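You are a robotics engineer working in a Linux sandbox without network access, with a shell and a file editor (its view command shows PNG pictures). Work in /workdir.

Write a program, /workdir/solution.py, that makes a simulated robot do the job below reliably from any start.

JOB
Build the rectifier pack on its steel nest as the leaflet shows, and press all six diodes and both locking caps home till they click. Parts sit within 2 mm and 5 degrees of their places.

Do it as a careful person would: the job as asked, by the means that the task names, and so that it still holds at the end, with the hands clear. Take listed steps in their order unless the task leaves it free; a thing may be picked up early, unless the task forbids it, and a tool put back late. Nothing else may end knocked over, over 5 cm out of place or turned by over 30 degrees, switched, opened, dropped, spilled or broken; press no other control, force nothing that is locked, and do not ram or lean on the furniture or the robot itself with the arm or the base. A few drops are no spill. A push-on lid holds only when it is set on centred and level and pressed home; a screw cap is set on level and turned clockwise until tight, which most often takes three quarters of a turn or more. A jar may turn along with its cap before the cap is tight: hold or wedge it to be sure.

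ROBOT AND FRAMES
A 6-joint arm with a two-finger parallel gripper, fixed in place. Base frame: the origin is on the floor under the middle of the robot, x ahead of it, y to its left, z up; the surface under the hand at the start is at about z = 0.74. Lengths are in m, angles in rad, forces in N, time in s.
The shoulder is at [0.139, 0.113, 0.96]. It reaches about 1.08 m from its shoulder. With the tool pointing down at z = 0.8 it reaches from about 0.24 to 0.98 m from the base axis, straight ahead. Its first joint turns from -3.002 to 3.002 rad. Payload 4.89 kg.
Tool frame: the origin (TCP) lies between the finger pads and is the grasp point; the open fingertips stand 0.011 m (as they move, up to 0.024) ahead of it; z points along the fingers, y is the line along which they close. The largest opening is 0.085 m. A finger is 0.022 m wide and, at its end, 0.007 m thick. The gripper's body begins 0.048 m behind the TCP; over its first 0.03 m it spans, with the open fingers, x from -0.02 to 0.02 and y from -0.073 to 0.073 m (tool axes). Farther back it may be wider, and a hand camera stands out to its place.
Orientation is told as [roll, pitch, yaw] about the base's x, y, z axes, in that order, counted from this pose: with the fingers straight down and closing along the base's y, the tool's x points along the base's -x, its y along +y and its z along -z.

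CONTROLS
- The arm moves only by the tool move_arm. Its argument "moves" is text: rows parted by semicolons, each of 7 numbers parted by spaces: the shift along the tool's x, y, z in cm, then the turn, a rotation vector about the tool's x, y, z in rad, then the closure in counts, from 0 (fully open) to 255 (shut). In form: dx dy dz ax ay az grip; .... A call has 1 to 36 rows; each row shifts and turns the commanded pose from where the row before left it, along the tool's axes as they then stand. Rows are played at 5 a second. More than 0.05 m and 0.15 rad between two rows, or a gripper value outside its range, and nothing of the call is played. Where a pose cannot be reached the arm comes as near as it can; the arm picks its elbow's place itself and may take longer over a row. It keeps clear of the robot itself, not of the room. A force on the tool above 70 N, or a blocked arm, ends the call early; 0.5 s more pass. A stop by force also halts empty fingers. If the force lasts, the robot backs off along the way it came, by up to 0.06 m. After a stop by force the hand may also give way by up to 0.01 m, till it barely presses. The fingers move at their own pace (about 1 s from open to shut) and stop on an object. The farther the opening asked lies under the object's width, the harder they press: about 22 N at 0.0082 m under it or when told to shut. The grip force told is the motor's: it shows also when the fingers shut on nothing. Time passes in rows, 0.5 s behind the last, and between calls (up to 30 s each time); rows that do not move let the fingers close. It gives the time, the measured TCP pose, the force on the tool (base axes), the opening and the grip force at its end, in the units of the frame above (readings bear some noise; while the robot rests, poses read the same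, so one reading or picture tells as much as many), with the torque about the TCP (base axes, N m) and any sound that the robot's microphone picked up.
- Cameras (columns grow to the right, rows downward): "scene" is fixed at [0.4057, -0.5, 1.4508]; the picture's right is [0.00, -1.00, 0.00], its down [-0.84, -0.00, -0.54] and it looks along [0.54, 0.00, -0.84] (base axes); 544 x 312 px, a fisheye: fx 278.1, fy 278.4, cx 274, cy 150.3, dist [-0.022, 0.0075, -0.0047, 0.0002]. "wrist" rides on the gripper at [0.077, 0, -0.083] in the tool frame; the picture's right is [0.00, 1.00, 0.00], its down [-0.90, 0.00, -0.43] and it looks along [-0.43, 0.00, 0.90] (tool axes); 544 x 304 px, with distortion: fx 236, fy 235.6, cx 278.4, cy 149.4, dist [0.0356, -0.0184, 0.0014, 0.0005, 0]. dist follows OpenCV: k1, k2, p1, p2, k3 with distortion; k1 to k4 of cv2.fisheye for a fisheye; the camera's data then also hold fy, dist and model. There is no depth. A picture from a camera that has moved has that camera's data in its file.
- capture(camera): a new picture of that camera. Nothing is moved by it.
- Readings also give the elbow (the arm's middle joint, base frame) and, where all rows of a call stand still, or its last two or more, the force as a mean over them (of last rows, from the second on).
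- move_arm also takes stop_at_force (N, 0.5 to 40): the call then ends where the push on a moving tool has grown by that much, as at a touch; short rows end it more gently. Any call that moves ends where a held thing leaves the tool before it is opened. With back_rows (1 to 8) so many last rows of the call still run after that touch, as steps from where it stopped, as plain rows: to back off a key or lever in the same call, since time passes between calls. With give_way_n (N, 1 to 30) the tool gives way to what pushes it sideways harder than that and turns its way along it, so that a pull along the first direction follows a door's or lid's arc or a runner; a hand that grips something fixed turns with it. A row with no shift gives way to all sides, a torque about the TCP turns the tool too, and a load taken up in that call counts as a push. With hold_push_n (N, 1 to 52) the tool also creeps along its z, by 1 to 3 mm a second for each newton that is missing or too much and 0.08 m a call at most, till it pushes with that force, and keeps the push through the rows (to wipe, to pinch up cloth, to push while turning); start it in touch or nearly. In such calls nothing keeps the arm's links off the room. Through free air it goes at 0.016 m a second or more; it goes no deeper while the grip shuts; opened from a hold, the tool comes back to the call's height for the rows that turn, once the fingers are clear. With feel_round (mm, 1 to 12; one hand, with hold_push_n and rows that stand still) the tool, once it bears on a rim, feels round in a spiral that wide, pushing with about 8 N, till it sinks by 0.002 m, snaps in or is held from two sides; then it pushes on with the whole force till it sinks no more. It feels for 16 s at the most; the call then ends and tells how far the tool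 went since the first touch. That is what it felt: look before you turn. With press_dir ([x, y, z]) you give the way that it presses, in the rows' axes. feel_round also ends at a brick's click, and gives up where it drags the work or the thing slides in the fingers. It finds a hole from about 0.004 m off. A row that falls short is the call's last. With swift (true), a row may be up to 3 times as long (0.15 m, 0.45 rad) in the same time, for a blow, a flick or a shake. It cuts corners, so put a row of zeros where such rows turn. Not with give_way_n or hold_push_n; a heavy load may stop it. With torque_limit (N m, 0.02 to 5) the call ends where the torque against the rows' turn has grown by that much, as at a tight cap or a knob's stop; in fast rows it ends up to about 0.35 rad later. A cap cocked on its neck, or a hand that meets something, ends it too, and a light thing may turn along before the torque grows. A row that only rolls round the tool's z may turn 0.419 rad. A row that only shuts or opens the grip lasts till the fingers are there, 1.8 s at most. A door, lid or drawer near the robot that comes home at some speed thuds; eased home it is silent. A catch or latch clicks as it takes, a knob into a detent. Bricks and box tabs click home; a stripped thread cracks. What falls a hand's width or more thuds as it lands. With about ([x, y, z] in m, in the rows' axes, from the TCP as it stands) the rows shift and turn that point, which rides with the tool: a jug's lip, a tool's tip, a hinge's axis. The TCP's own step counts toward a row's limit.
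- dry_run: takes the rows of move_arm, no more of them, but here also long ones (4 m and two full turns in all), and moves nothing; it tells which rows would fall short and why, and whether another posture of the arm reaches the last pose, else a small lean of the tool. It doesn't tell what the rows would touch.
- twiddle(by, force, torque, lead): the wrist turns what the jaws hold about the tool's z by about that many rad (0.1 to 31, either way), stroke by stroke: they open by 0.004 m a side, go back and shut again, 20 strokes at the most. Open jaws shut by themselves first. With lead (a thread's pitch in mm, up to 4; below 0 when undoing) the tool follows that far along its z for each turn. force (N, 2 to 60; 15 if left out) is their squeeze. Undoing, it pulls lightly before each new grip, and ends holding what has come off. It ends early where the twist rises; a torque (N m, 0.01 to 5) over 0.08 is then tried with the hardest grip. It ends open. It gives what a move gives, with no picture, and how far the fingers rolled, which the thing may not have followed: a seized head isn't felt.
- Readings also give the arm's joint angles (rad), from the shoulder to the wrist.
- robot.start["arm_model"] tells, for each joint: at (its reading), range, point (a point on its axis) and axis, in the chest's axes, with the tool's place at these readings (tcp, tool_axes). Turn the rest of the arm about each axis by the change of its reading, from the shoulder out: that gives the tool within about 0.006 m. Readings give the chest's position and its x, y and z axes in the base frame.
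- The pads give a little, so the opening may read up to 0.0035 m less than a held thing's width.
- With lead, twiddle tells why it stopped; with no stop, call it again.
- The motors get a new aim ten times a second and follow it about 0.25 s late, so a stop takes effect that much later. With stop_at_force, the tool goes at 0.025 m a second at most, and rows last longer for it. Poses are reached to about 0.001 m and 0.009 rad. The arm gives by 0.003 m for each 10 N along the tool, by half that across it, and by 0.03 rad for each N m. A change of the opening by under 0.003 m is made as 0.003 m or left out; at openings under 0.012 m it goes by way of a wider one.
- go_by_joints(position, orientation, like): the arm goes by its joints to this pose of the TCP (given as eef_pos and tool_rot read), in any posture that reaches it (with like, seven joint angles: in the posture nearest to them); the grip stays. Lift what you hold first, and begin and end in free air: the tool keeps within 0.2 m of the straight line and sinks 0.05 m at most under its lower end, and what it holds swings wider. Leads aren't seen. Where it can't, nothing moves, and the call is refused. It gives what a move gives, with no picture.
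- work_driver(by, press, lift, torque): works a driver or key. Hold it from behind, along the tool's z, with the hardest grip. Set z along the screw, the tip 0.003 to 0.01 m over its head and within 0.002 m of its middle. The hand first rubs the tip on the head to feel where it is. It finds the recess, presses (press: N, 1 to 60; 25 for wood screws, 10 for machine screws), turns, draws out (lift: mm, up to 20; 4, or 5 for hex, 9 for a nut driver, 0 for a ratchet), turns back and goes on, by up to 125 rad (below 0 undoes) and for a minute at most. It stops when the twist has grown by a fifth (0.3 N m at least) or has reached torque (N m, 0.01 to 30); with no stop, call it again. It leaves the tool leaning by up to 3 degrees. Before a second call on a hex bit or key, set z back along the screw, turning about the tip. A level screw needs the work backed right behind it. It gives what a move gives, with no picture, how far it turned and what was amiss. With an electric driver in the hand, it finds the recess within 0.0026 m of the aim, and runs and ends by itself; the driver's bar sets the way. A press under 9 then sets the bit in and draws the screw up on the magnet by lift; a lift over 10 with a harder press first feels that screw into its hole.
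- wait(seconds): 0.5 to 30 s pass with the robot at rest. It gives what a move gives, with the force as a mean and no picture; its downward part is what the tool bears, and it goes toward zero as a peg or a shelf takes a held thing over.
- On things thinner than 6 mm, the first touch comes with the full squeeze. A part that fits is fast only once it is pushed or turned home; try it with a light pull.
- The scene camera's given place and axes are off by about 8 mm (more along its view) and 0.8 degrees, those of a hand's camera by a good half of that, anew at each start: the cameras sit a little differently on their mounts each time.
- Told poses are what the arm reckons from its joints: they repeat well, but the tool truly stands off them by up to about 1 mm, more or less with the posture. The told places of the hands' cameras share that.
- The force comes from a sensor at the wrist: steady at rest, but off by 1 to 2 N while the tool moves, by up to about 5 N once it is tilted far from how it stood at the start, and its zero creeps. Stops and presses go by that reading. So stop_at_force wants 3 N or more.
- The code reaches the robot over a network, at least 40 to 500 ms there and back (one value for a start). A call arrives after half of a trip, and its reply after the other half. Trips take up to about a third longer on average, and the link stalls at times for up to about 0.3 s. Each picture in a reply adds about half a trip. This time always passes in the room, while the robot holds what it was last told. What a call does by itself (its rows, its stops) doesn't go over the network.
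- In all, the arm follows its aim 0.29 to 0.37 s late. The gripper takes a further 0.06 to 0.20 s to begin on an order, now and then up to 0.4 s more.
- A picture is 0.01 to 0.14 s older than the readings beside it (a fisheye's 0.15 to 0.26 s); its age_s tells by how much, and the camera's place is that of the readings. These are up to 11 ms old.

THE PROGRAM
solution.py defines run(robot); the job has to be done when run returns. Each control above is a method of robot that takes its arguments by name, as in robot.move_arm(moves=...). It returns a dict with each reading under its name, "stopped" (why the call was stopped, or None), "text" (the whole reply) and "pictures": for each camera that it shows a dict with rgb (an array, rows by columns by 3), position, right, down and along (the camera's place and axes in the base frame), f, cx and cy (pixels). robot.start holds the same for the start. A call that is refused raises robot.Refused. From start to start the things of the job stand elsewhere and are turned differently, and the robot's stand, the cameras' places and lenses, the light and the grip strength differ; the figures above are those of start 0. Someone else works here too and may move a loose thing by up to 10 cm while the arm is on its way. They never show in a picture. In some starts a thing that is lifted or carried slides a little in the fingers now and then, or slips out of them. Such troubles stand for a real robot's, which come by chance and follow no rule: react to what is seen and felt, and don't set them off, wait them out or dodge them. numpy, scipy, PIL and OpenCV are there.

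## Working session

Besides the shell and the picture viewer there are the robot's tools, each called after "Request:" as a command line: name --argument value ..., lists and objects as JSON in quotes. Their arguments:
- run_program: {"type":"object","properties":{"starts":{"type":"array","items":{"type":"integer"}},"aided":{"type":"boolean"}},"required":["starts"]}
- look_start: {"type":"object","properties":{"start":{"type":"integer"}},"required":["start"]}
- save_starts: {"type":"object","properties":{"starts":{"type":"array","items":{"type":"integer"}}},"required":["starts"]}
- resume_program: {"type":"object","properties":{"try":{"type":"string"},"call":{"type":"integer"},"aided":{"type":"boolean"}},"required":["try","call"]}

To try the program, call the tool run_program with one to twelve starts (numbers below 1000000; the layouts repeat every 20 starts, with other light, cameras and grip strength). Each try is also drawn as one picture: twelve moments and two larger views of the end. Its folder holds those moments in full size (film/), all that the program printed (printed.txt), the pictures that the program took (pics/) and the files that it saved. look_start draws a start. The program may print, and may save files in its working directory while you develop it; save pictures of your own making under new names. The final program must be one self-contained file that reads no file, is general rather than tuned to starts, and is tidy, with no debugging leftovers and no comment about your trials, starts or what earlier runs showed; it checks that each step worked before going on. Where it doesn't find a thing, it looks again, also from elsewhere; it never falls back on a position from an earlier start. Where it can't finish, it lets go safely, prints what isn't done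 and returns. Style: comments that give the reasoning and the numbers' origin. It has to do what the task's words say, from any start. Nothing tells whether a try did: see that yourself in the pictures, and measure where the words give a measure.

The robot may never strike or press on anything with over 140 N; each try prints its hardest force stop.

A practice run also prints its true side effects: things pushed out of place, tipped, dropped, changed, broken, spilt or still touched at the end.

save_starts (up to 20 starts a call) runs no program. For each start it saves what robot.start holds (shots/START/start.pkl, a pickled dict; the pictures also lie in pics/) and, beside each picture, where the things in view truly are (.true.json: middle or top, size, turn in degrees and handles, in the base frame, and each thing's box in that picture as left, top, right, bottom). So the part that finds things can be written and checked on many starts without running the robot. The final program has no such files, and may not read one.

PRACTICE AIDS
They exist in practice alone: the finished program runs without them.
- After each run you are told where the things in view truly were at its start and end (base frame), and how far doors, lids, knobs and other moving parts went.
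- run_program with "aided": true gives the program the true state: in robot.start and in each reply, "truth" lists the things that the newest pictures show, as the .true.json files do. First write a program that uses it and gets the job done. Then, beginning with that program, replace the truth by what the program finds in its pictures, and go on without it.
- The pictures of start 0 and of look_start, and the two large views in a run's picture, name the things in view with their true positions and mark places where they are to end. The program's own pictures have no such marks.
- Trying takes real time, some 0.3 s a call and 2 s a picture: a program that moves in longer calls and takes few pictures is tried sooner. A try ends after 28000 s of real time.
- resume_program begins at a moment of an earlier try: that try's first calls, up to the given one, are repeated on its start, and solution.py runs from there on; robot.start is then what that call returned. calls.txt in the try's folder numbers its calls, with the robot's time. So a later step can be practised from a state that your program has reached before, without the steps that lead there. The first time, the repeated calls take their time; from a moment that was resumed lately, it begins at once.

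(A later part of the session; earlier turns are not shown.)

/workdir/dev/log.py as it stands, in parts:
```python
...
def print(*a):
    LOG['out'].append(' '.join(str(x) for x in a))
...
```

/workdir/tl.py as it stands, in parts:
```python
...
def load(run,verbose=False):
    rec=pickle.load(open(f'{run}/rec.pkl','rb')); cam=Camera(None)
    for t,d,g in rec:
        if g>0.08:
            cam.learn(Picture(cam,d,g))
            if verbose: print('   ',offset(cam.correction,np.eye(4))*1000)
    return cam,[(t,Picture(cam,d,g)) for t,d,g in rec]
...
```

Request:
run_program --starts '[75,76,77,78,79,80,81,82,83,84]'

```text
start 75: the program ran to its end; ended at 832 s after 352 calls; force stops 0; side effects: none; picture: runs/027_start75/film.png
truly, at the start (base frame, m): large heat sink middle [0.386, -0.623, 0.754], turned 5.0 degrees; lead frame middle [0.365, -0.745, 0.744], turned 150.0 degrees; small heat sink middle [0.338, -0.862, 0.747], turned -9.0 degrees
truly, at the end (base frame, m): large heat sink middle [0.18, -0.747, 0.77], turned -180.0 degrees; lead frame middle [0.181, -0.744, 0.766], turned -180.0 degrees; small heat sink middle [0.179, -0.741, 0.777], turned 180.0 degrees; black diode middle [0.223, -0.757, 0.768], turned -19.0 degrees; black diode middle [0.137, -0.757, 0.768], turned 7.0 degrees; black diode middle [0.18, -0.779, 0.768], turned -75.0 degrees; red diode middle [0.156, -0.744, 0.782], turned 19.0 degrees; red diode middle [0.179, -0.757, 0.782], turned 41.0 degrees; red diode middle [0.203, -0.744, 0.782], turned -22.0 degrees; locking cap middle [0.216, -0.722, 0.782], turned 71.0 degrees; locking cap middle [0.144, -0.722, 0.782], turned -120.0 degrees; bearing carton middle [0.505, -0.752, 0.748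], turned -175.0 degrees; regulator carton middle [0.505, -0.637, 0.75], turned -94.0 degrees; rectifier leaflet middle [0.251, -1.068, 0.873], turned 171.0 degrees; brush carton middle [0.59, -0.847, 0.748], turned 172.0 degrees; brown mailer right inner wall middle [0.612, -0.683, 0.741], turned to 0.0 degrees (shut 90.0, open 0.0)
truly, parts that move: brown mailer right front ear turns from 90 (shut) to 0 (open) degrees: -0 at the start, -0 to -0 on the way, -0 at the end; brown mailer right inner wall turns from 90 (shut) to 0 (open) degrees: 0 at the start, 0 to 0 on the way, 0 at the end; brown mailer right wall top turns from 90 (shut) to 0 (open) degrees: 0 at the start, 0 to 0 on the way, 0 at the end; brown mailer right outer wall turns from 90 (shut) to 0 (open) degrees: -0 at the start, -0 to -0 on the way, -0 at the end; brown mailer right back ear turns from 90 (shut) to 0 (open) degrees: 0 at the start, 0 to 0 on the way, 0 at the end; brown mailer right lid wing turns from 90 (shut) to 0 (open) degrees: 0 at the start, 0 to 0 on the way, 0 at the end; brown mailer front wall turns from 90 (shut) to 0 (open) degrees: 0 at the start, 0 to 0 on the way, 0 at the end
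The pack is built; all six diodes and both caps are home.

start 76: the program ran to its end; ended at 702 s after 332 calls; force stops 0; side effects: none; picture: runs/027_start76/film.png
truly, at the start (base frame, m): large heat sink middle [0.576, 0.013, 0.754], turned -133.0 degrees; lead frame middle [0.615, 0.211, 0.744], turned -31.0 degrees; small heat sink middle [0.831, 0.032, 0.747], turned 169.0 degrees; black diode middle [0.634, 0.13, 0.746], turned -61.0 degrees; black diode middle [0.779, -0.138, 0.746], turned -48.0 degrees; black diode middle [0.633, -0.099, 0.746], turned -144.0 degrees; red diode middle [0.785, -0.038, 0.746], turned 175.0 degrees; locking cap middle [0.849, -0.117, 0.746], turned 41.0 degrees; regulator carton middle [0.587, 0.355, 0.75], turned -4.0 degrees; brown mailer right inner wall middle [0.633, 0.462, 0.741], turned to 0.0 degrees (shut 90.0, open 0.0); brown mailer right front ear middle [0.543, 0.55, 0.741], turned to -0.0 degrees (shut 90.0, open 0.0); brown mailer right wall top middle [0.633, 0.499, 0.741], turned to 0.0 degrees (shut 90.0, open 0.0); bearing carton middle [0.702, 0.355, 0.748], turned -85.0 degrees; brown mailer right outer wall middle [0.633, 0.537, 0.741], turned to -0.0 degrees (shut 90.0, open 0.0); brown mailer right back ear middle [0.723, 0.55, 0.741], turned to 0.0 degrees (shut 90.0, open 0.0); brown mailer front wall middle [0.542, 0.66, 0.741], turned to 0.0 degrees (shut 90.0, open 0.0)
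truly, at the end (base frame, m): large heat sink middle [0.697, 0.03, 0.77], turned -90.0 degrees; lead frame middle [0.693, 0.032, 0.766], turned -89.0 degrees; small heat sink middle [0.691, 0.03, 0.777], turned -90.0 degrees; black diode middle [0.729, 0.03, 0.768], turned 97.0 degrees; black diode middle [0.707, 0.073, 0.768], turned 70.0 degrees; black diode middle [0.707, -0.012, 0.768], turned 5.0 degrees; red diode middle [0.694, 0.007, 0.782], turned 107.0 degrees; red diode middle [0.694, 0.054, 0.782], turned 73.0 degrees; red diode middle [0.706, 0.031, 0.782], turned 106.0 degrees; locking cap middle [0.672, 0.066, 0.782], turned -129.0 degrees; locking cap middle [0.672, -0.006, 0.782], turned 48.0 degrees; rectifier leaflet middle [0.994, 0.023, 0.873], turned -91.0 degrees; bearing carton middle [0.702, 0.355, 0.748], turned -85.0 degrees; regulator carton middle [0.587, 0.355, 0.75], turned -4.0 degrees; brush carton middle [0.797, 0.44, 0.748], turned -98.0 degrees; brown mailer right inner wall middle [0.633, 0.462, 0.741], turned to 0.0 degrees (shut 90.0, open 0.0)
truly, parts that move: brown mailer right inner wall turns from 90 (shut) to 0 (open) degrees: 0 at the start, 0 to 0 on the way, 0 at the end; brown mailer right front ear turns from 90 (shut) to 0 (open) degrees: -0 at the start, -0 to -0 on the way, -0 at the end; brown mailer right wall top turns from 90 (shut) to 0 (open) degrees: 0 at the start, 0 to 0 on the way, 0 at the end; brown mailer right outer wall turns from 90 (shut) to 0 (open) degrees: -0 at the start, -0 to -0 on the way, -0 at the end; brown mailer right back ear turns from 90 (shut) to 0 (open) degrees: 0 at the start, 0 to 0 on the way, 0 at the end; brown mailer front wall turns from 90 (shut) to 0 (open) degrees: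 0 at the start, 0 to 0 on the way, 0 at the end
Trying again: stopped in row 6: the held thing left the tool; the commanded pose is now the measured one
The pack is built; all six diodes and both caps are home.

start 77: the program ran to its end; ended at 689 s after 340 calls; force stops 0; side effects: none; picture: runs/027_start77/film.png
truly, at the start (base frame, m): large heat sink middle [0.558, 0.129, 0.754], turned -170.0 degrees; lead frame middle [0.697, 0.216, 0.744], turned -86.0 degrees; small heat sink middle [0.808, 0.18, 0.747], turned -25.0 degrees; black diode middle [0.753, -0.095, 0.746], turned -175.0 degrees; black diode middle [0.569, -0.208, 0.746], turned 37.0 degrees; black diode middle [0.762, -0.128, 0.746], turned 97.0 degrees; red diode middle [0.814, -0.036, 0.746], turned -96.0 degrees; red diode middle [0.647, -0.153, 0.746], turned -44.0 degrees; red diode middle [0.562, -0.042, 0.746], turned 80.0 degrees; locking cap middle [0.586, -0.075, 0.746], turned 95.0 degrees; locking cap middle [0.572, -0.261, 0.746], turned 178.0 degrees
truly, at the end (base frame, m): large heat sink middle [0.697, 0.03, 0.77], turned -90.0 degrees; lead frame middle [0.694, 0.031, 0.766], turned -90.0 degrees; small heat sink middle [0.692, 0.03, 0.777], turned -90.0 degrees; black diode middle [0.707, 0.073, 0.768], turned 70.0 degrees; black diode middle [0.707, -0.013, 0.768], turned 74.0 degrees; black diode middle [0.729, 0.03, 0.768], turned 104.0 degrees; red diode middle [0.695, 0.054, 0.782], turned 71.0 degrees; red diode middle [0.707, 0.03, 0.782], turned -14.0 degrees; red diode middle [0.695, 0.006, 0.782], turned 110.0 degrees; locking cap middle [0.672, -0.006, 0.782], turned 101.0 degrees; locking cap middle [0.672, 0.066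, 0.782], turned -174.0 degrees; bearing carton middle [0.702, 0.355, 0.748], turned -85.0 degrees; regulator carton middle [0.587, 0.355, 0.75], turned -4.0 degrees; rectifier leaflet middle [1.029, 0.057, 0.873], turned -98.0 degrees; brush carton middle [0.797, 0.44, 0.748], turned -98.0 degrees; brown mailer right inner wall middle [0.633, 0.462, 0.741], turned to 0.0 degrees (shut 90.0, open 0.0)
truly, parts that move: brown mailer right inner wall turns from 90 (shut) to 0 (open) degrees: 0 at the start, 0 to 0 on the way, 0 at the end; brown mailer right wall top turns from 90 (shut) to 0 (open) degrees: 0 at the start, 0 to 0 on the way, 0 at the end; brown mailer right back ear turns from 90 (shut) to 0 (open) degrees: 0 at the start, 0 to 0 on the way, 0 at the end; brown mailer right outer wall turns from 90 (shut) to 0 (open) degrees: -0 at the start, -0 to -0 on the way, -0 at the end; brown mailer right front ear turns from 90 (shut) to 0 (open) degrees: -0 at the start, -0 to -0 on the way, -0 at the end; brown mailer right lid wing turns from 90 (shut) to 0 (open) degrees: 0 at the start, 0 to 0 on the way, 0 at the end
Trying again: the red diode doesn't sit in its place
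The pack is built; all six diodes and both caps are home.

start 78: the program ran to its end; ended at 693 s after 344 calls; force stops 0; side effects: none; picture: runs/027_start78/film.png
truly, at the start (base frame, m): large heat sink middle [0.608, 0.275, 0.754], turned -86.0 degrees; lead frame middle [0.761, 0.218, 0.744], turned -113.0 degrees; small heat sink middle [0.868, 0.357, 0.747], turned -175.0 degrees; black diode middle [0.845, 0.07, 0.746], turned 128.0 degrees; black diode middle [0.642, -0.182, 0.746], turned 169.0 degrees; black diode middle [0.859, -0.068, 0.746], turned 123.0 degrees; red diode middle [0.749, -0.217, 0.746], turned -24.0 degrees; red diode middle [0.615, 0.076, 0.746], turned -83.0 degrees; red diode middle [0.735, -0.162, 0.746], turned -112.0 degrees; locking cap middle [0.86, -0.014, 0.746], turned -32.0 degrees; locking cap middle [0.57, 0.072, 0.746], turned 102.0 degrees
truly, at the end (base frame, m): large heat sink middle [0.747, 0.08, 0.77], turned -90.0 degrees; lead frame middle [0.744, 0.082, 0.766], turned -90.0 degrees; small heat sink middle [0.741, 0.079, 0.777], turned -90.0 degrees; black diode middle [0.757, 0.037, 0.768], turned 113.0 degrees; black diode middle [0.779, 0.08, 0.768], turned -4.0 degrees; black diode middle [0.757, 0.122, 0.768], turned 46.0 degrees; red diode middle [0.756, 0.079, 0.782], turned 102.0 degrees; red diode middle [0.744, 0.103, 0.782], turned 44.0 degrees; red diode middle [0.744, 0.056, 0.782], turned 108.0 degrees; locking cap middle [0.722, 0.044, 0.782], turned -25.0 degrees; locking cap middle [0.722, 0.115, 0.782], turned 93.0 degrees; rectifier leaflet middle [0.993, 0.023, 0.873], turned -87.0 degrees; bearing carton middle [0.752, 0.405, 0.748], turned -85.0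 degrees; regulator carton middle [0.637, 0.405, 0.75], turned -4.0 degrees; brush carton middle [0.847, 0.49, 0.748], turned -98.0 degrees; brown mailer right inner wall middle [0.683, 0.512, 0.741], turned to 0.0 degrees (shut 90.0, open 0.0)
truly, parts that move: brown mailer right inner wall turns from 90 (shut) to 0 (open) degrees: 0 at the start, 0 to 0 on the way, 0 at the end; brown mailer right wall top turns from 90 (shut) to 0 (open) degrees: 0 at the start, 0 to 0 on the way, 0 at the end; brown mailer right back ear turns from 90 (shut) to 0 (open) degrees: 0 at the start, 0 to 0 on the way, 0 at the end; brown mailer right outer wall turns from 90 (shut) to 0 (open) degrees: -0 at the start, -0 to -0 on the way, -0 at the end; brown mailer right lid wing turns from 90 (shut) to 0 (open) degrees: 0 at the start, 0 to 0 on the way, 0 at the end; brown mailer right front ear turns from 90 (shut) to 0 (open) degrees: -0 at the start, -0 to -0 on the way, -0 at the end; brown mailer front wall turns from 90 (shut) to 0 (open) degrees: 0 at the start, 0 to 0 on the way, 0 at the end; brown mailer lid turns from 90 (shut) to 0 (open) degrees: -0 at the start, -0 to -0 on the way, -0 at the end
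The pack is built; all six diodes and both caps are home.

start 79: the program ran to its end; ended at 791 s after 383 calls; force stops 0; side effects: none; picture: runs/027_start79/film.png
truly, at the start (base frame, m): large heat sink middle [0.624, 0.195, 0.754], turned 77.0 degrees; lead frame middle [0.783, 0.268, 0.744], turned 170.0 degrees; small heat sink middle [0.816, 0.369, 0.747], turned -8.0 degrees; black diode middle [0.61, -0.182, 0.746], turned 108.0 degrees; black diode middle [0.749, -0.042, 0.746], turned -130.0 degrees; red diode middle [0.771, 0.024, 0.746], turned 10.0 degrees; red diode middle [0.702, -0.089, 0.746], turned 164.0 degrees; locking cap middle [0.712, -0.04, 0.746], turned -90.0 degrees; locking cap middle [0.588, -0.046, 0.746], turned -174.0 degrees
truly, at the end (base frame, m): large heat sink middle [0.747, 0.13, 0.77], turned -90.0 degrees; lead frame middle [0.744, 0.132, 0.766], turned -90.0 degrees; small heat sink middle [0.742, 0.13, 0.777], turned -90.0 degrees; black diode middle [0.757, 0.088, 0.768], turned 112.0 degrees; black diode middle [0.779, 0.13, 0.768], turned 145.0 degrees; black diode middle [0.757, 0.173, 0.768], turned 72.0 degrees; red diode middle [0.744, 0.106, 0.782], turned 111.0 degrees; red diode middle [0.744, 0.154, 0.782], turned 69.0 degrees; red diode middle [0.757, 0.13, 0.782], turned 106.0 degrees; locking cap middle [0.722, 0.095, 0.782], turned -83.0 degrees; locking cap middle [0.722, 0.166, 0.782], turned -164.0 degrees; rectifier leaflet middle [0.993, 0.012, 0.873], turned -87.0 degrees; bearing carton middle [0.752, 0.455, 0.748], turned -85.0 degrees; regulator carton middle [0.637, 0.455, 0.75], turned -4.0 degrees; brush carton middle [0.847, 0.54, 0.748], turned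 -98.0 degrees; brown mailer right inner wall middle [0.683, 0.562, 0.741], turned to 0.0 degrees (shut 90.0, open 0.0)
truly, parts that move: brown mailer right inner wall turns from 90 (shut) to 0 (open) degrees: 0 at the start, 0 to 0 on the way, 0 at the end; brown mailer right wall top turns from 90 (shut) to 0 (open) degrees: 0 at the start, 0 to 0 on the way, 0 at the end; brown mailer right outer wall turns from 90 (shut) to 0 (open) degrees: -0 at the start, -0 to -0 on the way, -0 at the end; brown mailer right back ear turns from 90 (shut) to 0 (open) degrees: 0 at the start, 0 to 0 on the way, 0 at the end; brown mailer right lid wing turns from 90 (shut) to 0 (open) degrees: 0 at the start, 0 to 0 on the way, 0 at the end; brown mailer right front ear turns from 90 (shut) to 0 (open) degrees: -0 at the start, -0 to -0 on the way, -0 at the end
The pack is built; all six diodes and both caps are home.

start 80: the program ran to its end; ended at 725 s after 356 calls; force stops 0; side effects: none; picture: runs/027_start80/film.png
truly, at the start (base frame, m): large heat sink middle [0.531, -0.284, 0.754], turned -166.0 degrees; lead frame middle [0.703, -0.299, 0.744], turned -153.0 degrees; small heat sink middle [0.749, -0.397, 0.747], turned -146.0 degrees; black diode middle [0.477, -0.53, 0.746], turned 153.0 degrees; black diode middle [0.44, -0.414, 0.746], turned -168.0 degrees; black diode middle [0.355, -0.628, 0.746], turned 86.0 degrees; red diode middle [0.664, -0.53, 0.746], turned 90.0 degrees; red diode middle [0.46, -0.605, 0.746], turned -44.0 degrees; red diode middle [0.348, -0.485, 0.746], turned -35.0 degrees; locking cap middle [0.555, -0.544, 0.746], turned 0.0 degrees; locking cap middle [0.409, -0.485, 0.746], turned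 107.0 degrees
truly, at the end (base frame, m): large heat sink middle [0.55, -0.436, 0.77], turned -135.0 degrees; lead frame middle [0.549, -0.432, 0.766], turned -135.0 degrees; small heat sink middle [0.546, -0.432, 0.777], turned -135.0 degrees; black diode middle [0.572, -0.459, 0.768], turned 59.0 degrees; black diode middle [0.587, -0.413, 0.768], turned 136.0 degrees; black diode middle [0.527, -0.473, 0.768], turned 46.0 degrees; red diode middle [0.565, -0.417, 0.782], turned 23.0 degrees; red diode middle [0.557, -0.443, 0.782], turned 60.0 degrees; red diode middle [0.531, -0.451, 0.782], turned 66.0 degrees; locking cap middle [0.507, -0.444, 0.782], turned -7.0 degrees; locking cap middle [0.557, -0.393, 0.782], turned 100.0 degrees; bearing carton middle [0.783, -0.21, 0.748], turned -130.0 degrees; regulator carton middle [0.702, -0.128, 0.75], turned -49.0 degrees; rectifier leaflet middle [0.711, -0.726, 0.873], turned -133.0 degrees; brush carton middle [0.91, -0.217, 0.748], turned -143.0 degrees; brown mailer right inner wall middle [0.81, -0.085, 0.741], turned to 0.0 degrees (shut 90.0, open 0.0)
truly, parts that move: brown mailer right inner wall turns from 90 (shut) to 0 (open) degrees: 0 at the start, 0 to 0 on the way, 0 at the end; brown mailer right wall top turns from 90 (shut) to 0 (open) degrees: 0 at the start, 0 to 0 on the way, 0 at the end; brown mailer right back ear turns from 90 (shut) to 0 (open) degrees: 0 at the start, 0 to 0 on the way, 0 at the end; brown mailer right outer wall turns from 90 (shut) to 0 (open) degrees: -0 at the start, -0 to -0 on the way, -0 at the end; brown mailer right front ear turns from 90 (shut) to 0 (open) degrees: -0 at the start, -0 to -0 on the way, -0 at the end; brown mailer right lid wing turns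 from 90 (shut) to 0 (open) degrees: 0 at the start, 0 to 0 on the way, 0 at the end; brown mailer back wall turns from 90 (shut) to 0 (open) degrees: -0 at the start, -0 to -0 on the way, -0 at the end
The pack is built; all six diodes and both caps are home.

start 81: the program ran to its end; ended at 838 s after 356 calls; force stops 0; side effects: none; picture: runs/027_start81/film.png
truly, at the start (base frame, m): large heat sink middle [0.661, 0.18, 0.754], turned -105.0 degrees; lead frame middle [0.694, 0.328, 0.744], turned -164.0 degrees; small heat sink middle [0.82, 0.299, 0.747], turned -132.0 degrees; black diode middle [0.743, 0.228, 0.746], turned -84.0 degrees; black diode middle [0.637, -0.026, 0.746], turned -55.0 degrees; black diode middle [0.765, -0.031, 0.746], turned -136.0 degrees; red diode middle [0.856, -0.09, 0.746], turned -59.0 degrees; red diode middle [0.787, -0.132, 0.746], turned -13.0 degrees; red diode middle [0.718, -0.077, 0.746], turned -85.0 degrees; locking cap middle [0.633, -0.071, 0.746], turned -94.0 degrees; locking cap middle [0.713, -0.13, 0.746], turned 79.0 degrees; regulator carton middle [0.687, 0.455, 0.75], turned -4.0 degrees; bearing carton middle [0.802, 0.455, 0.748], turned -85.0 degrees; brown mailer right inner wall middle [0.733, 0.562, 0.741], turned to 0.0 degrees (shut 90.0, open 0.0); brown mailer right front ear middle [0.643, 0.65, 0.741], turned to -0.0 degrees (shut 90.0, open 0.0); brown mailer right wall top middle [0.733, 0.599, 0.741], turned to 0.0 degrees (shut 90.0, open 0.0)
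truly, at the end (base frame, m): large heat sink middle [0.797, 0.13, 0.77], turned -90.0 degrees; lead frame middle [0.794, 0.132, 0.766], turned -90.0 degrees; small heat sink middle [0.791, 0.13, 0.777], turned -90.0 degrees; black diode middle [0.829, 0.13, 0.768], turned 134.0 degrees; black diode middle [0.807, 0.088, 0.768], turned 112.0 degrees; black diode middle [0.807, 0.173, 0.768], turned 70.0 degrees; red diode middle [0.794, 0.154, 0.782], turned 86.0 degrees; red diode middle [0.807, 0.13, 0.782], turned 132.0 degrees; red diode middle [0.794, 0.106, 0.782], turned 117.0 degrees; locking cap middle [0.772, 0.166, 0.782], turned -89.0 degrees; locking cap middle [0.772, 0.095, 0.782], turned 87.0 degrees; bearing carton middle [0.802, 0.455, 0.748], turned -85.0 degrees; regulator carton middle [0.687, 0.455, 0.75], turned -4.0 degrees; rectifier leaflet middle [1.096, 0.028, 0.873], turned -104.0 degrees; brush carton middle [0.897, 0.54, 0.748], turned -98.0 degrees; brown mailer right inner wall middle [0.733, 0.562, 0.741], turned to 0.0 degrees (shut 90.0, open 0.0)
truly, parts that move: brown mailer right inner wall turns from 90 (shut) to 0 (open) degrees: 0 at the start, 0 to 0 on the way, 0 at the end; brown mailer right front ear turns from 90 (shut) to 0 (open) degrees: -0 at the start, -0 to -0 on the way, -0 at the end; brown mailer right wall top turns from 90 (shut) to 0 (open) degrees: 0 at the start, 0 to 0 on the way, 0 at the end; brown mailer right outer wall turns from 90 (shut) to 0 (open) degrees: -0 at the start, -0 to -0 on the way, -0 at the end; brown mailer right back ear turns from 90 (shut) to 0 (open) degrees: 0 at the start, 0 to 0 on the way, 0 at the end; brown mailer right lid wing turns from 90 (shut) to 0 (open) degrees: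 0 at the start, 0 to 0 on the way, 0 at the end
The pack is built; all six diodes and both caps are home.

start 82: the program ran to its end; ended at 956 s after 439 calls; force stops 0; side effects: none; picture: runs/027_start82/film.png
truly, at the start (base frame, m): large heat sink middle [0.689, 0.168, 0.754], turned 11.0 degrees; lead frame middle [0.633, 0.016, 0.744], turned 135.0 degrees; small heat sink middle [0.876, 0.181, 0.747], turned -178.0 degrees; black diode middle [0.71, -0.21, 0.746], turned -55.0 degrees; black diode middle [0.902, 0.068, 0.746], turned -175.0 degrees; black diode middle [0.582, -0.088, 0.746], turned -171.0 degrees; red diode middle [0.696, -0.285, 0.746], turned 148.0 degrees; red diode middle [0.721, -0.156, 0.746], turned -50.0 degrees; red diode middle [0.665, -0.166, 0.746], turned -29.0 degrees; locking cap middle [0.915, -0.056, 0.746], turned 6.0 degrees; regulator carton middle [0.637, 0.305, 0.75], turned -4.0 degrees; bearing carton middle [0.752, 0.305, 0.748], turned -85.0 degrees; brown mailer right inner wall middle [0.683, 0.412, 0.741], turned to 0.0 degrees (shut 90.0, open 0.0)
truly, at the end (base frame, m): large heat sink middle [0.747, -0.02, 0.77], turned -90.0 degrees; lead frame middle [0.743, -0.018, 0.766], turned -90.0 degrees; small heat sink middle [0.741, -0.019, 0.777], turned -90.0 degrees; black diode middle [0.757, -0.062, 0.768], turned 110.0 degrees; black diode middle [0.757, 0.023, 0.768], turned 62.0 degrees; black diode middle [0.779, -0.02, 0.768], turned 7.0 degrees; red diode middle [0.744, -0.043, 0.782], turned 109.0 degrees; red diode middle [0.756, -0.019, 0.782], turned 16.0 degrees; red diode middle [0.744, 0.005, 0.782], turned 44.0 degrees; locking cap middle [0.722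, -0.055, 0.782], turned 12.0 degrees; locking cap middle [0.722, 0.016, 0.782], turned -165.0 degrees; bearing carton middle [0.752, 0.305, 0.748], turned -85.0 degrees; regulator carton middle [0.637, 0.305, 0.75], turned -4.0 degrees; rectifier leaflet middle [1.08, -0.008, 0.873], turned -96.0 degrees; brush carton middle [0.847, 0.39, 0.748], turned -98.0 degrees; brown mailer right inner wall middle [0.683, 0.412, 0.741], turned to 0.0 degrees (shut 90.0, open 0.0)
truly, parts that move: brown mailer right inner wall turns from 90 (shut) to 0 (open) degrees: 0 at the start, 0 to 0 on the way, 0 at the end; brown mailer right wall top turns from 90 (shut) to 0 (open) degrees: 0 at the start, 0 to 0 on the way, 0 at the end; brown mailer right back ear turns from 90 (shut) to 0 (open) degrees: 0 at the start, 0 to 0 on the way, 0 at the end; brown mailer right outer wall turns from 90 (shut) to 0 (open) degrees: -0 at the start, -0 to -0 on the way, -0 at the end; brown mailer right lid wing turns from 90 (shut) to 0 (open) degrees: 0 at the start, 0 to 0 on the way, 0 at the end; brown mailer right front ear turns from 90 (shut) to 0 (open) degrees: -0 at the start, -0 to -0 on the way, -0 at the end; brown mailer back wall turns from 90 (shut) to 0 (open) degrees: -0 at the start, -0 to -0 on the way, -0 at the end; brown mailer lid turns from 90 (shut) to 0 (open) degrees: -0 at the start, -0 to -0 on the way, -0 at the end
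Trying again: stopped in row 7: the held thing left the tool; the commanded pose is now the measured one
Trying again: stopped in row 8: the held thing left the tool; the commanded pose is now the measured one
Trying again: stopped in row 16: the held thing left the tool; the commanded pose is now the measured one
Trying again: stopped in row 20: the held thing left the tool; the commanded pose is now the measured one
Trying again: the locking cap slid in the fingers
The pack is built; all six diodes and both caps are home.

start 83: the program ran to its end; ended at 836 s after 361 calls; force stops 0; side effects: none; picture: runs/027_start83/film.png
truly, at the start (base frame, m): large heat sink middle [0.663, 0.079, 0.754], turned 87.0 degrees; lead frame middle [0.661, 0.286, 0.744], turned -172.0 degrees; small heat sink middle [0.835, 0.211, 0.747], turned 133.0 degrees; black diode middle [0.905, 0.051, 0.746], turned 51.0 degrees; black diode middle [0.683, -0.131, 0.746], turned -39.0 degrees; red diode middle [0.717, -0.058, 0.746], turned -126.0 degrees; red diode middle [0.733, -0.244, 0.746], turned -158.0 degrees; red diode middle [0.82, -0.066, 0.746], turned 164.0 degrees; locking cap middle [0.732, -0.196, 0.746], turned -59.0 degrees
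truly, at the end (base frame, m): large heat sink middle [0.797, 0.08, 0.77], turned -90.0 degrees; lead frame middle [0.794, 0.081, 0.766], turned -90.0 degrees; small heat sink middle [0.791, 0.08, 0.777], turned -90.0 degrees; black diode middle [0.807, 0.123, 0.768], turned 82.0 degrees; black diode middle [0.829, 0.08, 0.768], turned 107.0 degrees; black diode middle [0.807, 0.037, 0.768], turned 94.0 degrees; red diode middle [0.794, 0.056, 0.782], turned 108.0 degrees; red diode middle [0.794, 0.104, 0.782], turned 90.0 degrees; red diode middle [0.806, 0.08, 0.782], turned 106.0 degrees; locking cap middle [0.772, 0.116, 0.782], turned -50.0 degrees; locking cap middle [0.772, 0.044, 0.782], turned 50.0 degrees; rectifier leaflet middle [1.078, 0.133, 0.873], turned -90.0 degrees; bearing carton middle [0.802, 0.405, 0.748], turned -85.0 degrees; regulator carton middle [0.687, 0.405, 0.75], turned -4.0 degrees; brush carton middle [0.897, 0.49, 0.748], turned -98.0 degrees; brown mailer right inner wall middle [0.733, 0.512, 0.741], turned to 0.0 degrees (shut 90.0, open 0.0)
truly, parts that move: brown mailer right inner wall turns from 90 (shut) to 0 (open) degrees: 0 at the start, 0 to 0 on the way, 0 at the end; brown mailer right wall top turns from 90 (shut) to 0 (open) degrees: 0 at the start, 0 to 0 on the way, 0 at the end; brown mailer right outer wall turns from 90 (shut) to 0 (open) degrees: -0 at the start, -0 to -0 on the way, -0 at the end; brown mailer right back ear turns from 90 (shut) to 0 (open) degrees: 0 at the start, 0 to 0 on the way, 0 at the end; brown mailer right lid wing turns from 90 (shut) to 0 (open) degrees: 0 at the start, 0 to 0 on the way, 0 at the end; brown mailer right front ear turns from 90 (shut) to 0 (open) degrees: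 -0 at the start, -0 to -0 on the way, -0 at the end; brown mailer front wall turns from 90 (shut) to 0 (open) degrees: 0 at the start, 0 to 0 on the way, 0 at the end
The pack is built; all six diodes and both caps are home.

start 84: the program ran to its end; ended at 768 s after 376 calls; force stops 0; side effects: none; picture: runs/027_start84/film.png
truly, at the start (base frame, m): large heat sink middle [0.549, 0.23, 0.754], turned 92.0 degrees; lead frame middle [0.674, 0.173, 0.744], turned -130.0 degrees; small heat sink middle [0.735, -0.124, 0.747], turned -89.0 degrees; black diode middle [0.556, 0.039, 0.746], turned -117.0 degrees; black diode middle [0.489, 0.021, 0.746], turned 92.0 degrees; red diode middle [0.486, 0.07, 0.746], turned 52.0 degrees; red diode middle [0.804, 0.012, 0.746], turned 46.0 degrees; locking cap middle [0.596, -0.173, 0.746], turned -97.0 degrees; locking cap middle [0.575, -0.247, 0.746], turned -37.0 degrees
truly, at the end (base frame, m): large heat sink middle [0.647, 0.03, 0.77], turned -90.0 degrees; lead frame middle [0.644, 0.031, 0.766], turned -90.0 degrees; small heat sink middle [0.641, 0.03, 0.777], turned -90.0 degrees; black diode middle [0.657, 0.073, 0.768], turned -176.0 degrees; black diode middle [0.657, -0.013, 0.768], turned -75.0 degrees; black diode middle [0.679, 0.03, 0.768], turned -23.0 degrees; red diode middle [0.644, 0.053, 0.782], turned 71.0 degrees; red diode middle [0.657, 0.03, 0.782], turned 103.0 degrees; red diode middle [0.644, 0.006, 0.782], turned 179.0 degrees; locking cap middle [0.622, 0.066, 0.782], turned -89.0 degrees; locking cap middle [0.622, -0.006, 0.782], turned -43.0 degrees; bearing carton middle [0.652, 0.355, 0.748], turned -85.0 degrees; regulator carton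 middle [0.537, 0.355, 0.75], turned -4.0 degrees; rectifier leaflet middle [0.977, 0.0, 0.873], turned -100.0 degrees; brush carton middle [0.747, 0.44, 0.748], turned -98.0 degrees; brown mailer right inner wall middle [0.583, 0.462, 0.741], turned to 0.0 degrees (shut 90.0, open 0.0)
truly, parts that move: brown mailer right inner wall turns from 90 (shut) to 0 (open) degrees: 0 at the start, 0 to 0 on the way, 0 at the end; brown mailer right wall top turns from 90 (shut) to 0 (open) degrees: 0 at the start, 0 to 0 on the way, 0 at the end; brown mailer right back ear turns from 90 (shut) to 0 (open) degrees: 0 at the start, 0 to 0 on the way, 0 at the end; brown mailer right outer wall turns from 90 (shut) to 0 (open) degrees: -0 at the start, -0 to -0 on the way, -0 at the end; brown mailer right lid wing turns from 90 (shut) to 0 (open) degrees: 0 at the start, 0 to 0 on the way, 0 at the end; brown mailer right front ear turns from 90 (shut) to 0 (open) degrees: -0 at the start, -0 to -0 on the way, -0 at the end
Trying again: the fingers missed the black diode
Trying again: stopped in row 12: the held thing left the tool; the commanded pose is now the measured one
Trying again: stopped in row 6: the held thing left the tool; the commanded pose is now the measured one
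Trying again: stopped in row 15: the held thing left the tool; the commanded pose is now the measured one
The pack is built; all six diodes and both caps are home.
```

View /workdir/runs/027_start82/film.png

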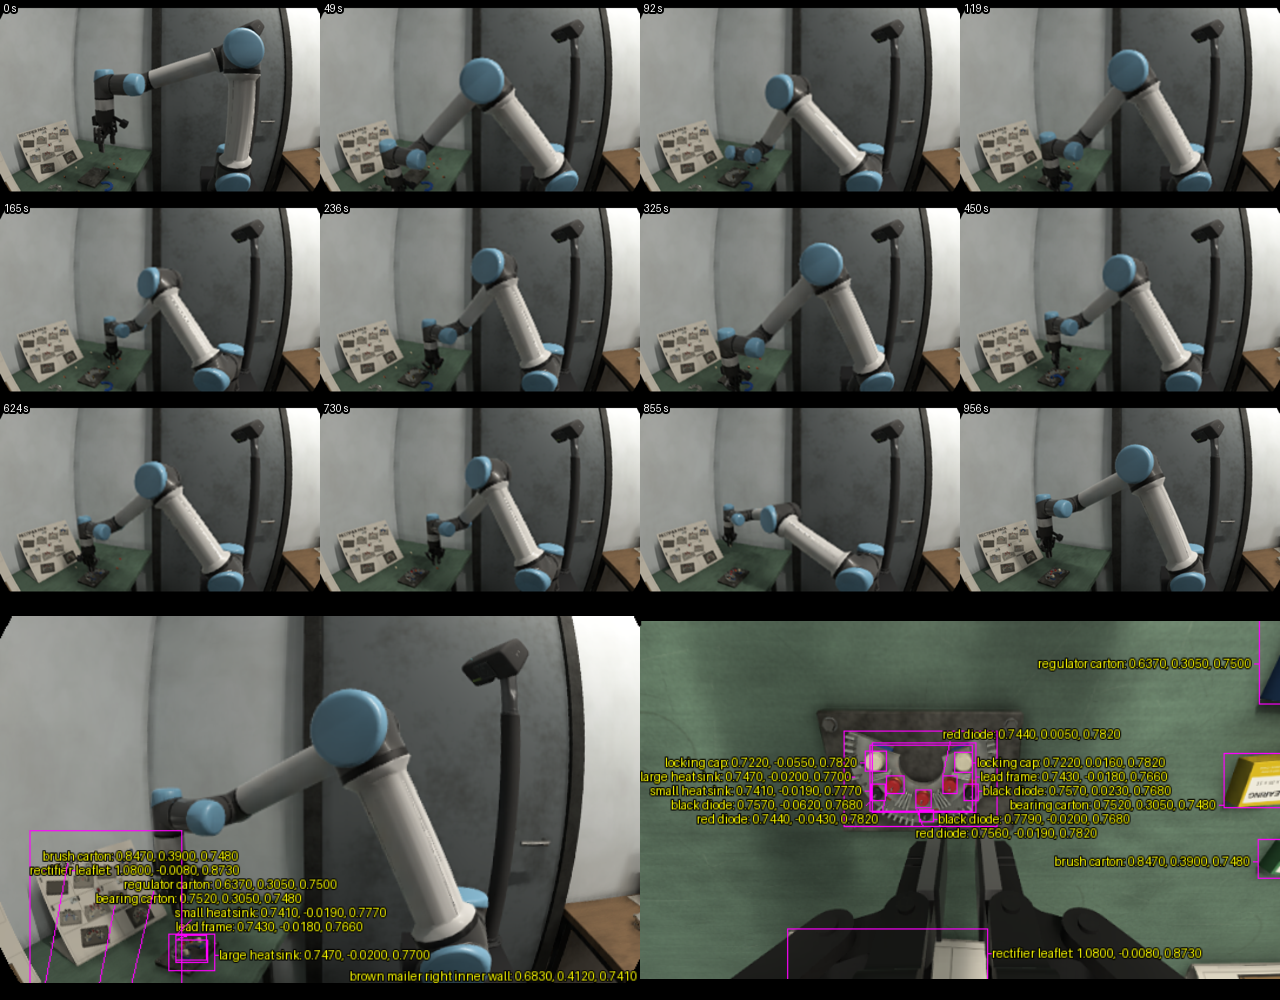

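```bash
cd /workdir; md5sum solution.py runs/027_start77/solution.py; python3 - <<'E'
import json,glob,os,numpy as np,cv2
fs=sorted(glob.glob('runs/027_start77/pics/*_wrist.json'),key=lambda f:int(os.path.basename(f).split('_')[0]))
P=[np.array(json.load(open(f))['position']) for f in fs]
k=[i for i in range(1,len(P)) if np.linalg.norm(P[i]-P[i-1])<0.003 and i>8]; print(k,len(P))
i=k[0]
ims=[cv2.resize(cv2.imread(fs[j][:-5]+'.png')[10:230,150:410],None,fx=1.8,fy=1.8,interpolation=cv2.INTER_CUBIC) for j in (i-2,i-1,i)]
cv2.imwrite('v/b.png',np.hstack(ims)); print([os.path.basename(fs[j]) for j in range(i-2,i+3)])
E
```

```text
f51e36e410d8a90aea856ea561c28f80  solution.py
f51e36e410d8a90aea856ea561c28f80  runs/027_start77/solution.py
[41] 64
['235_wrist.json', '242_wrist.json', '251_wrist.json', '260_wrist.json', '267_wrist.json']
```

View /workdir/v/b.png

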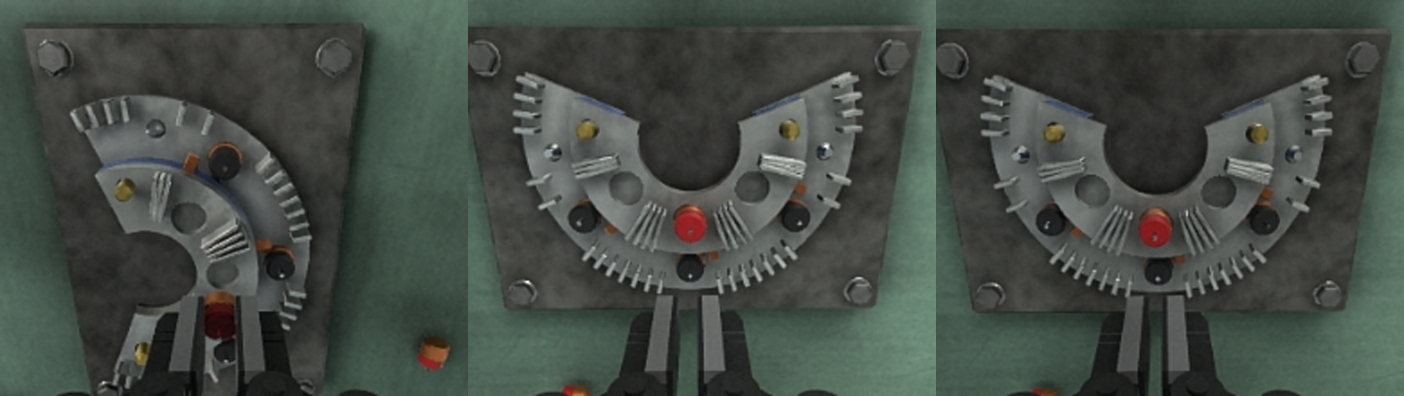

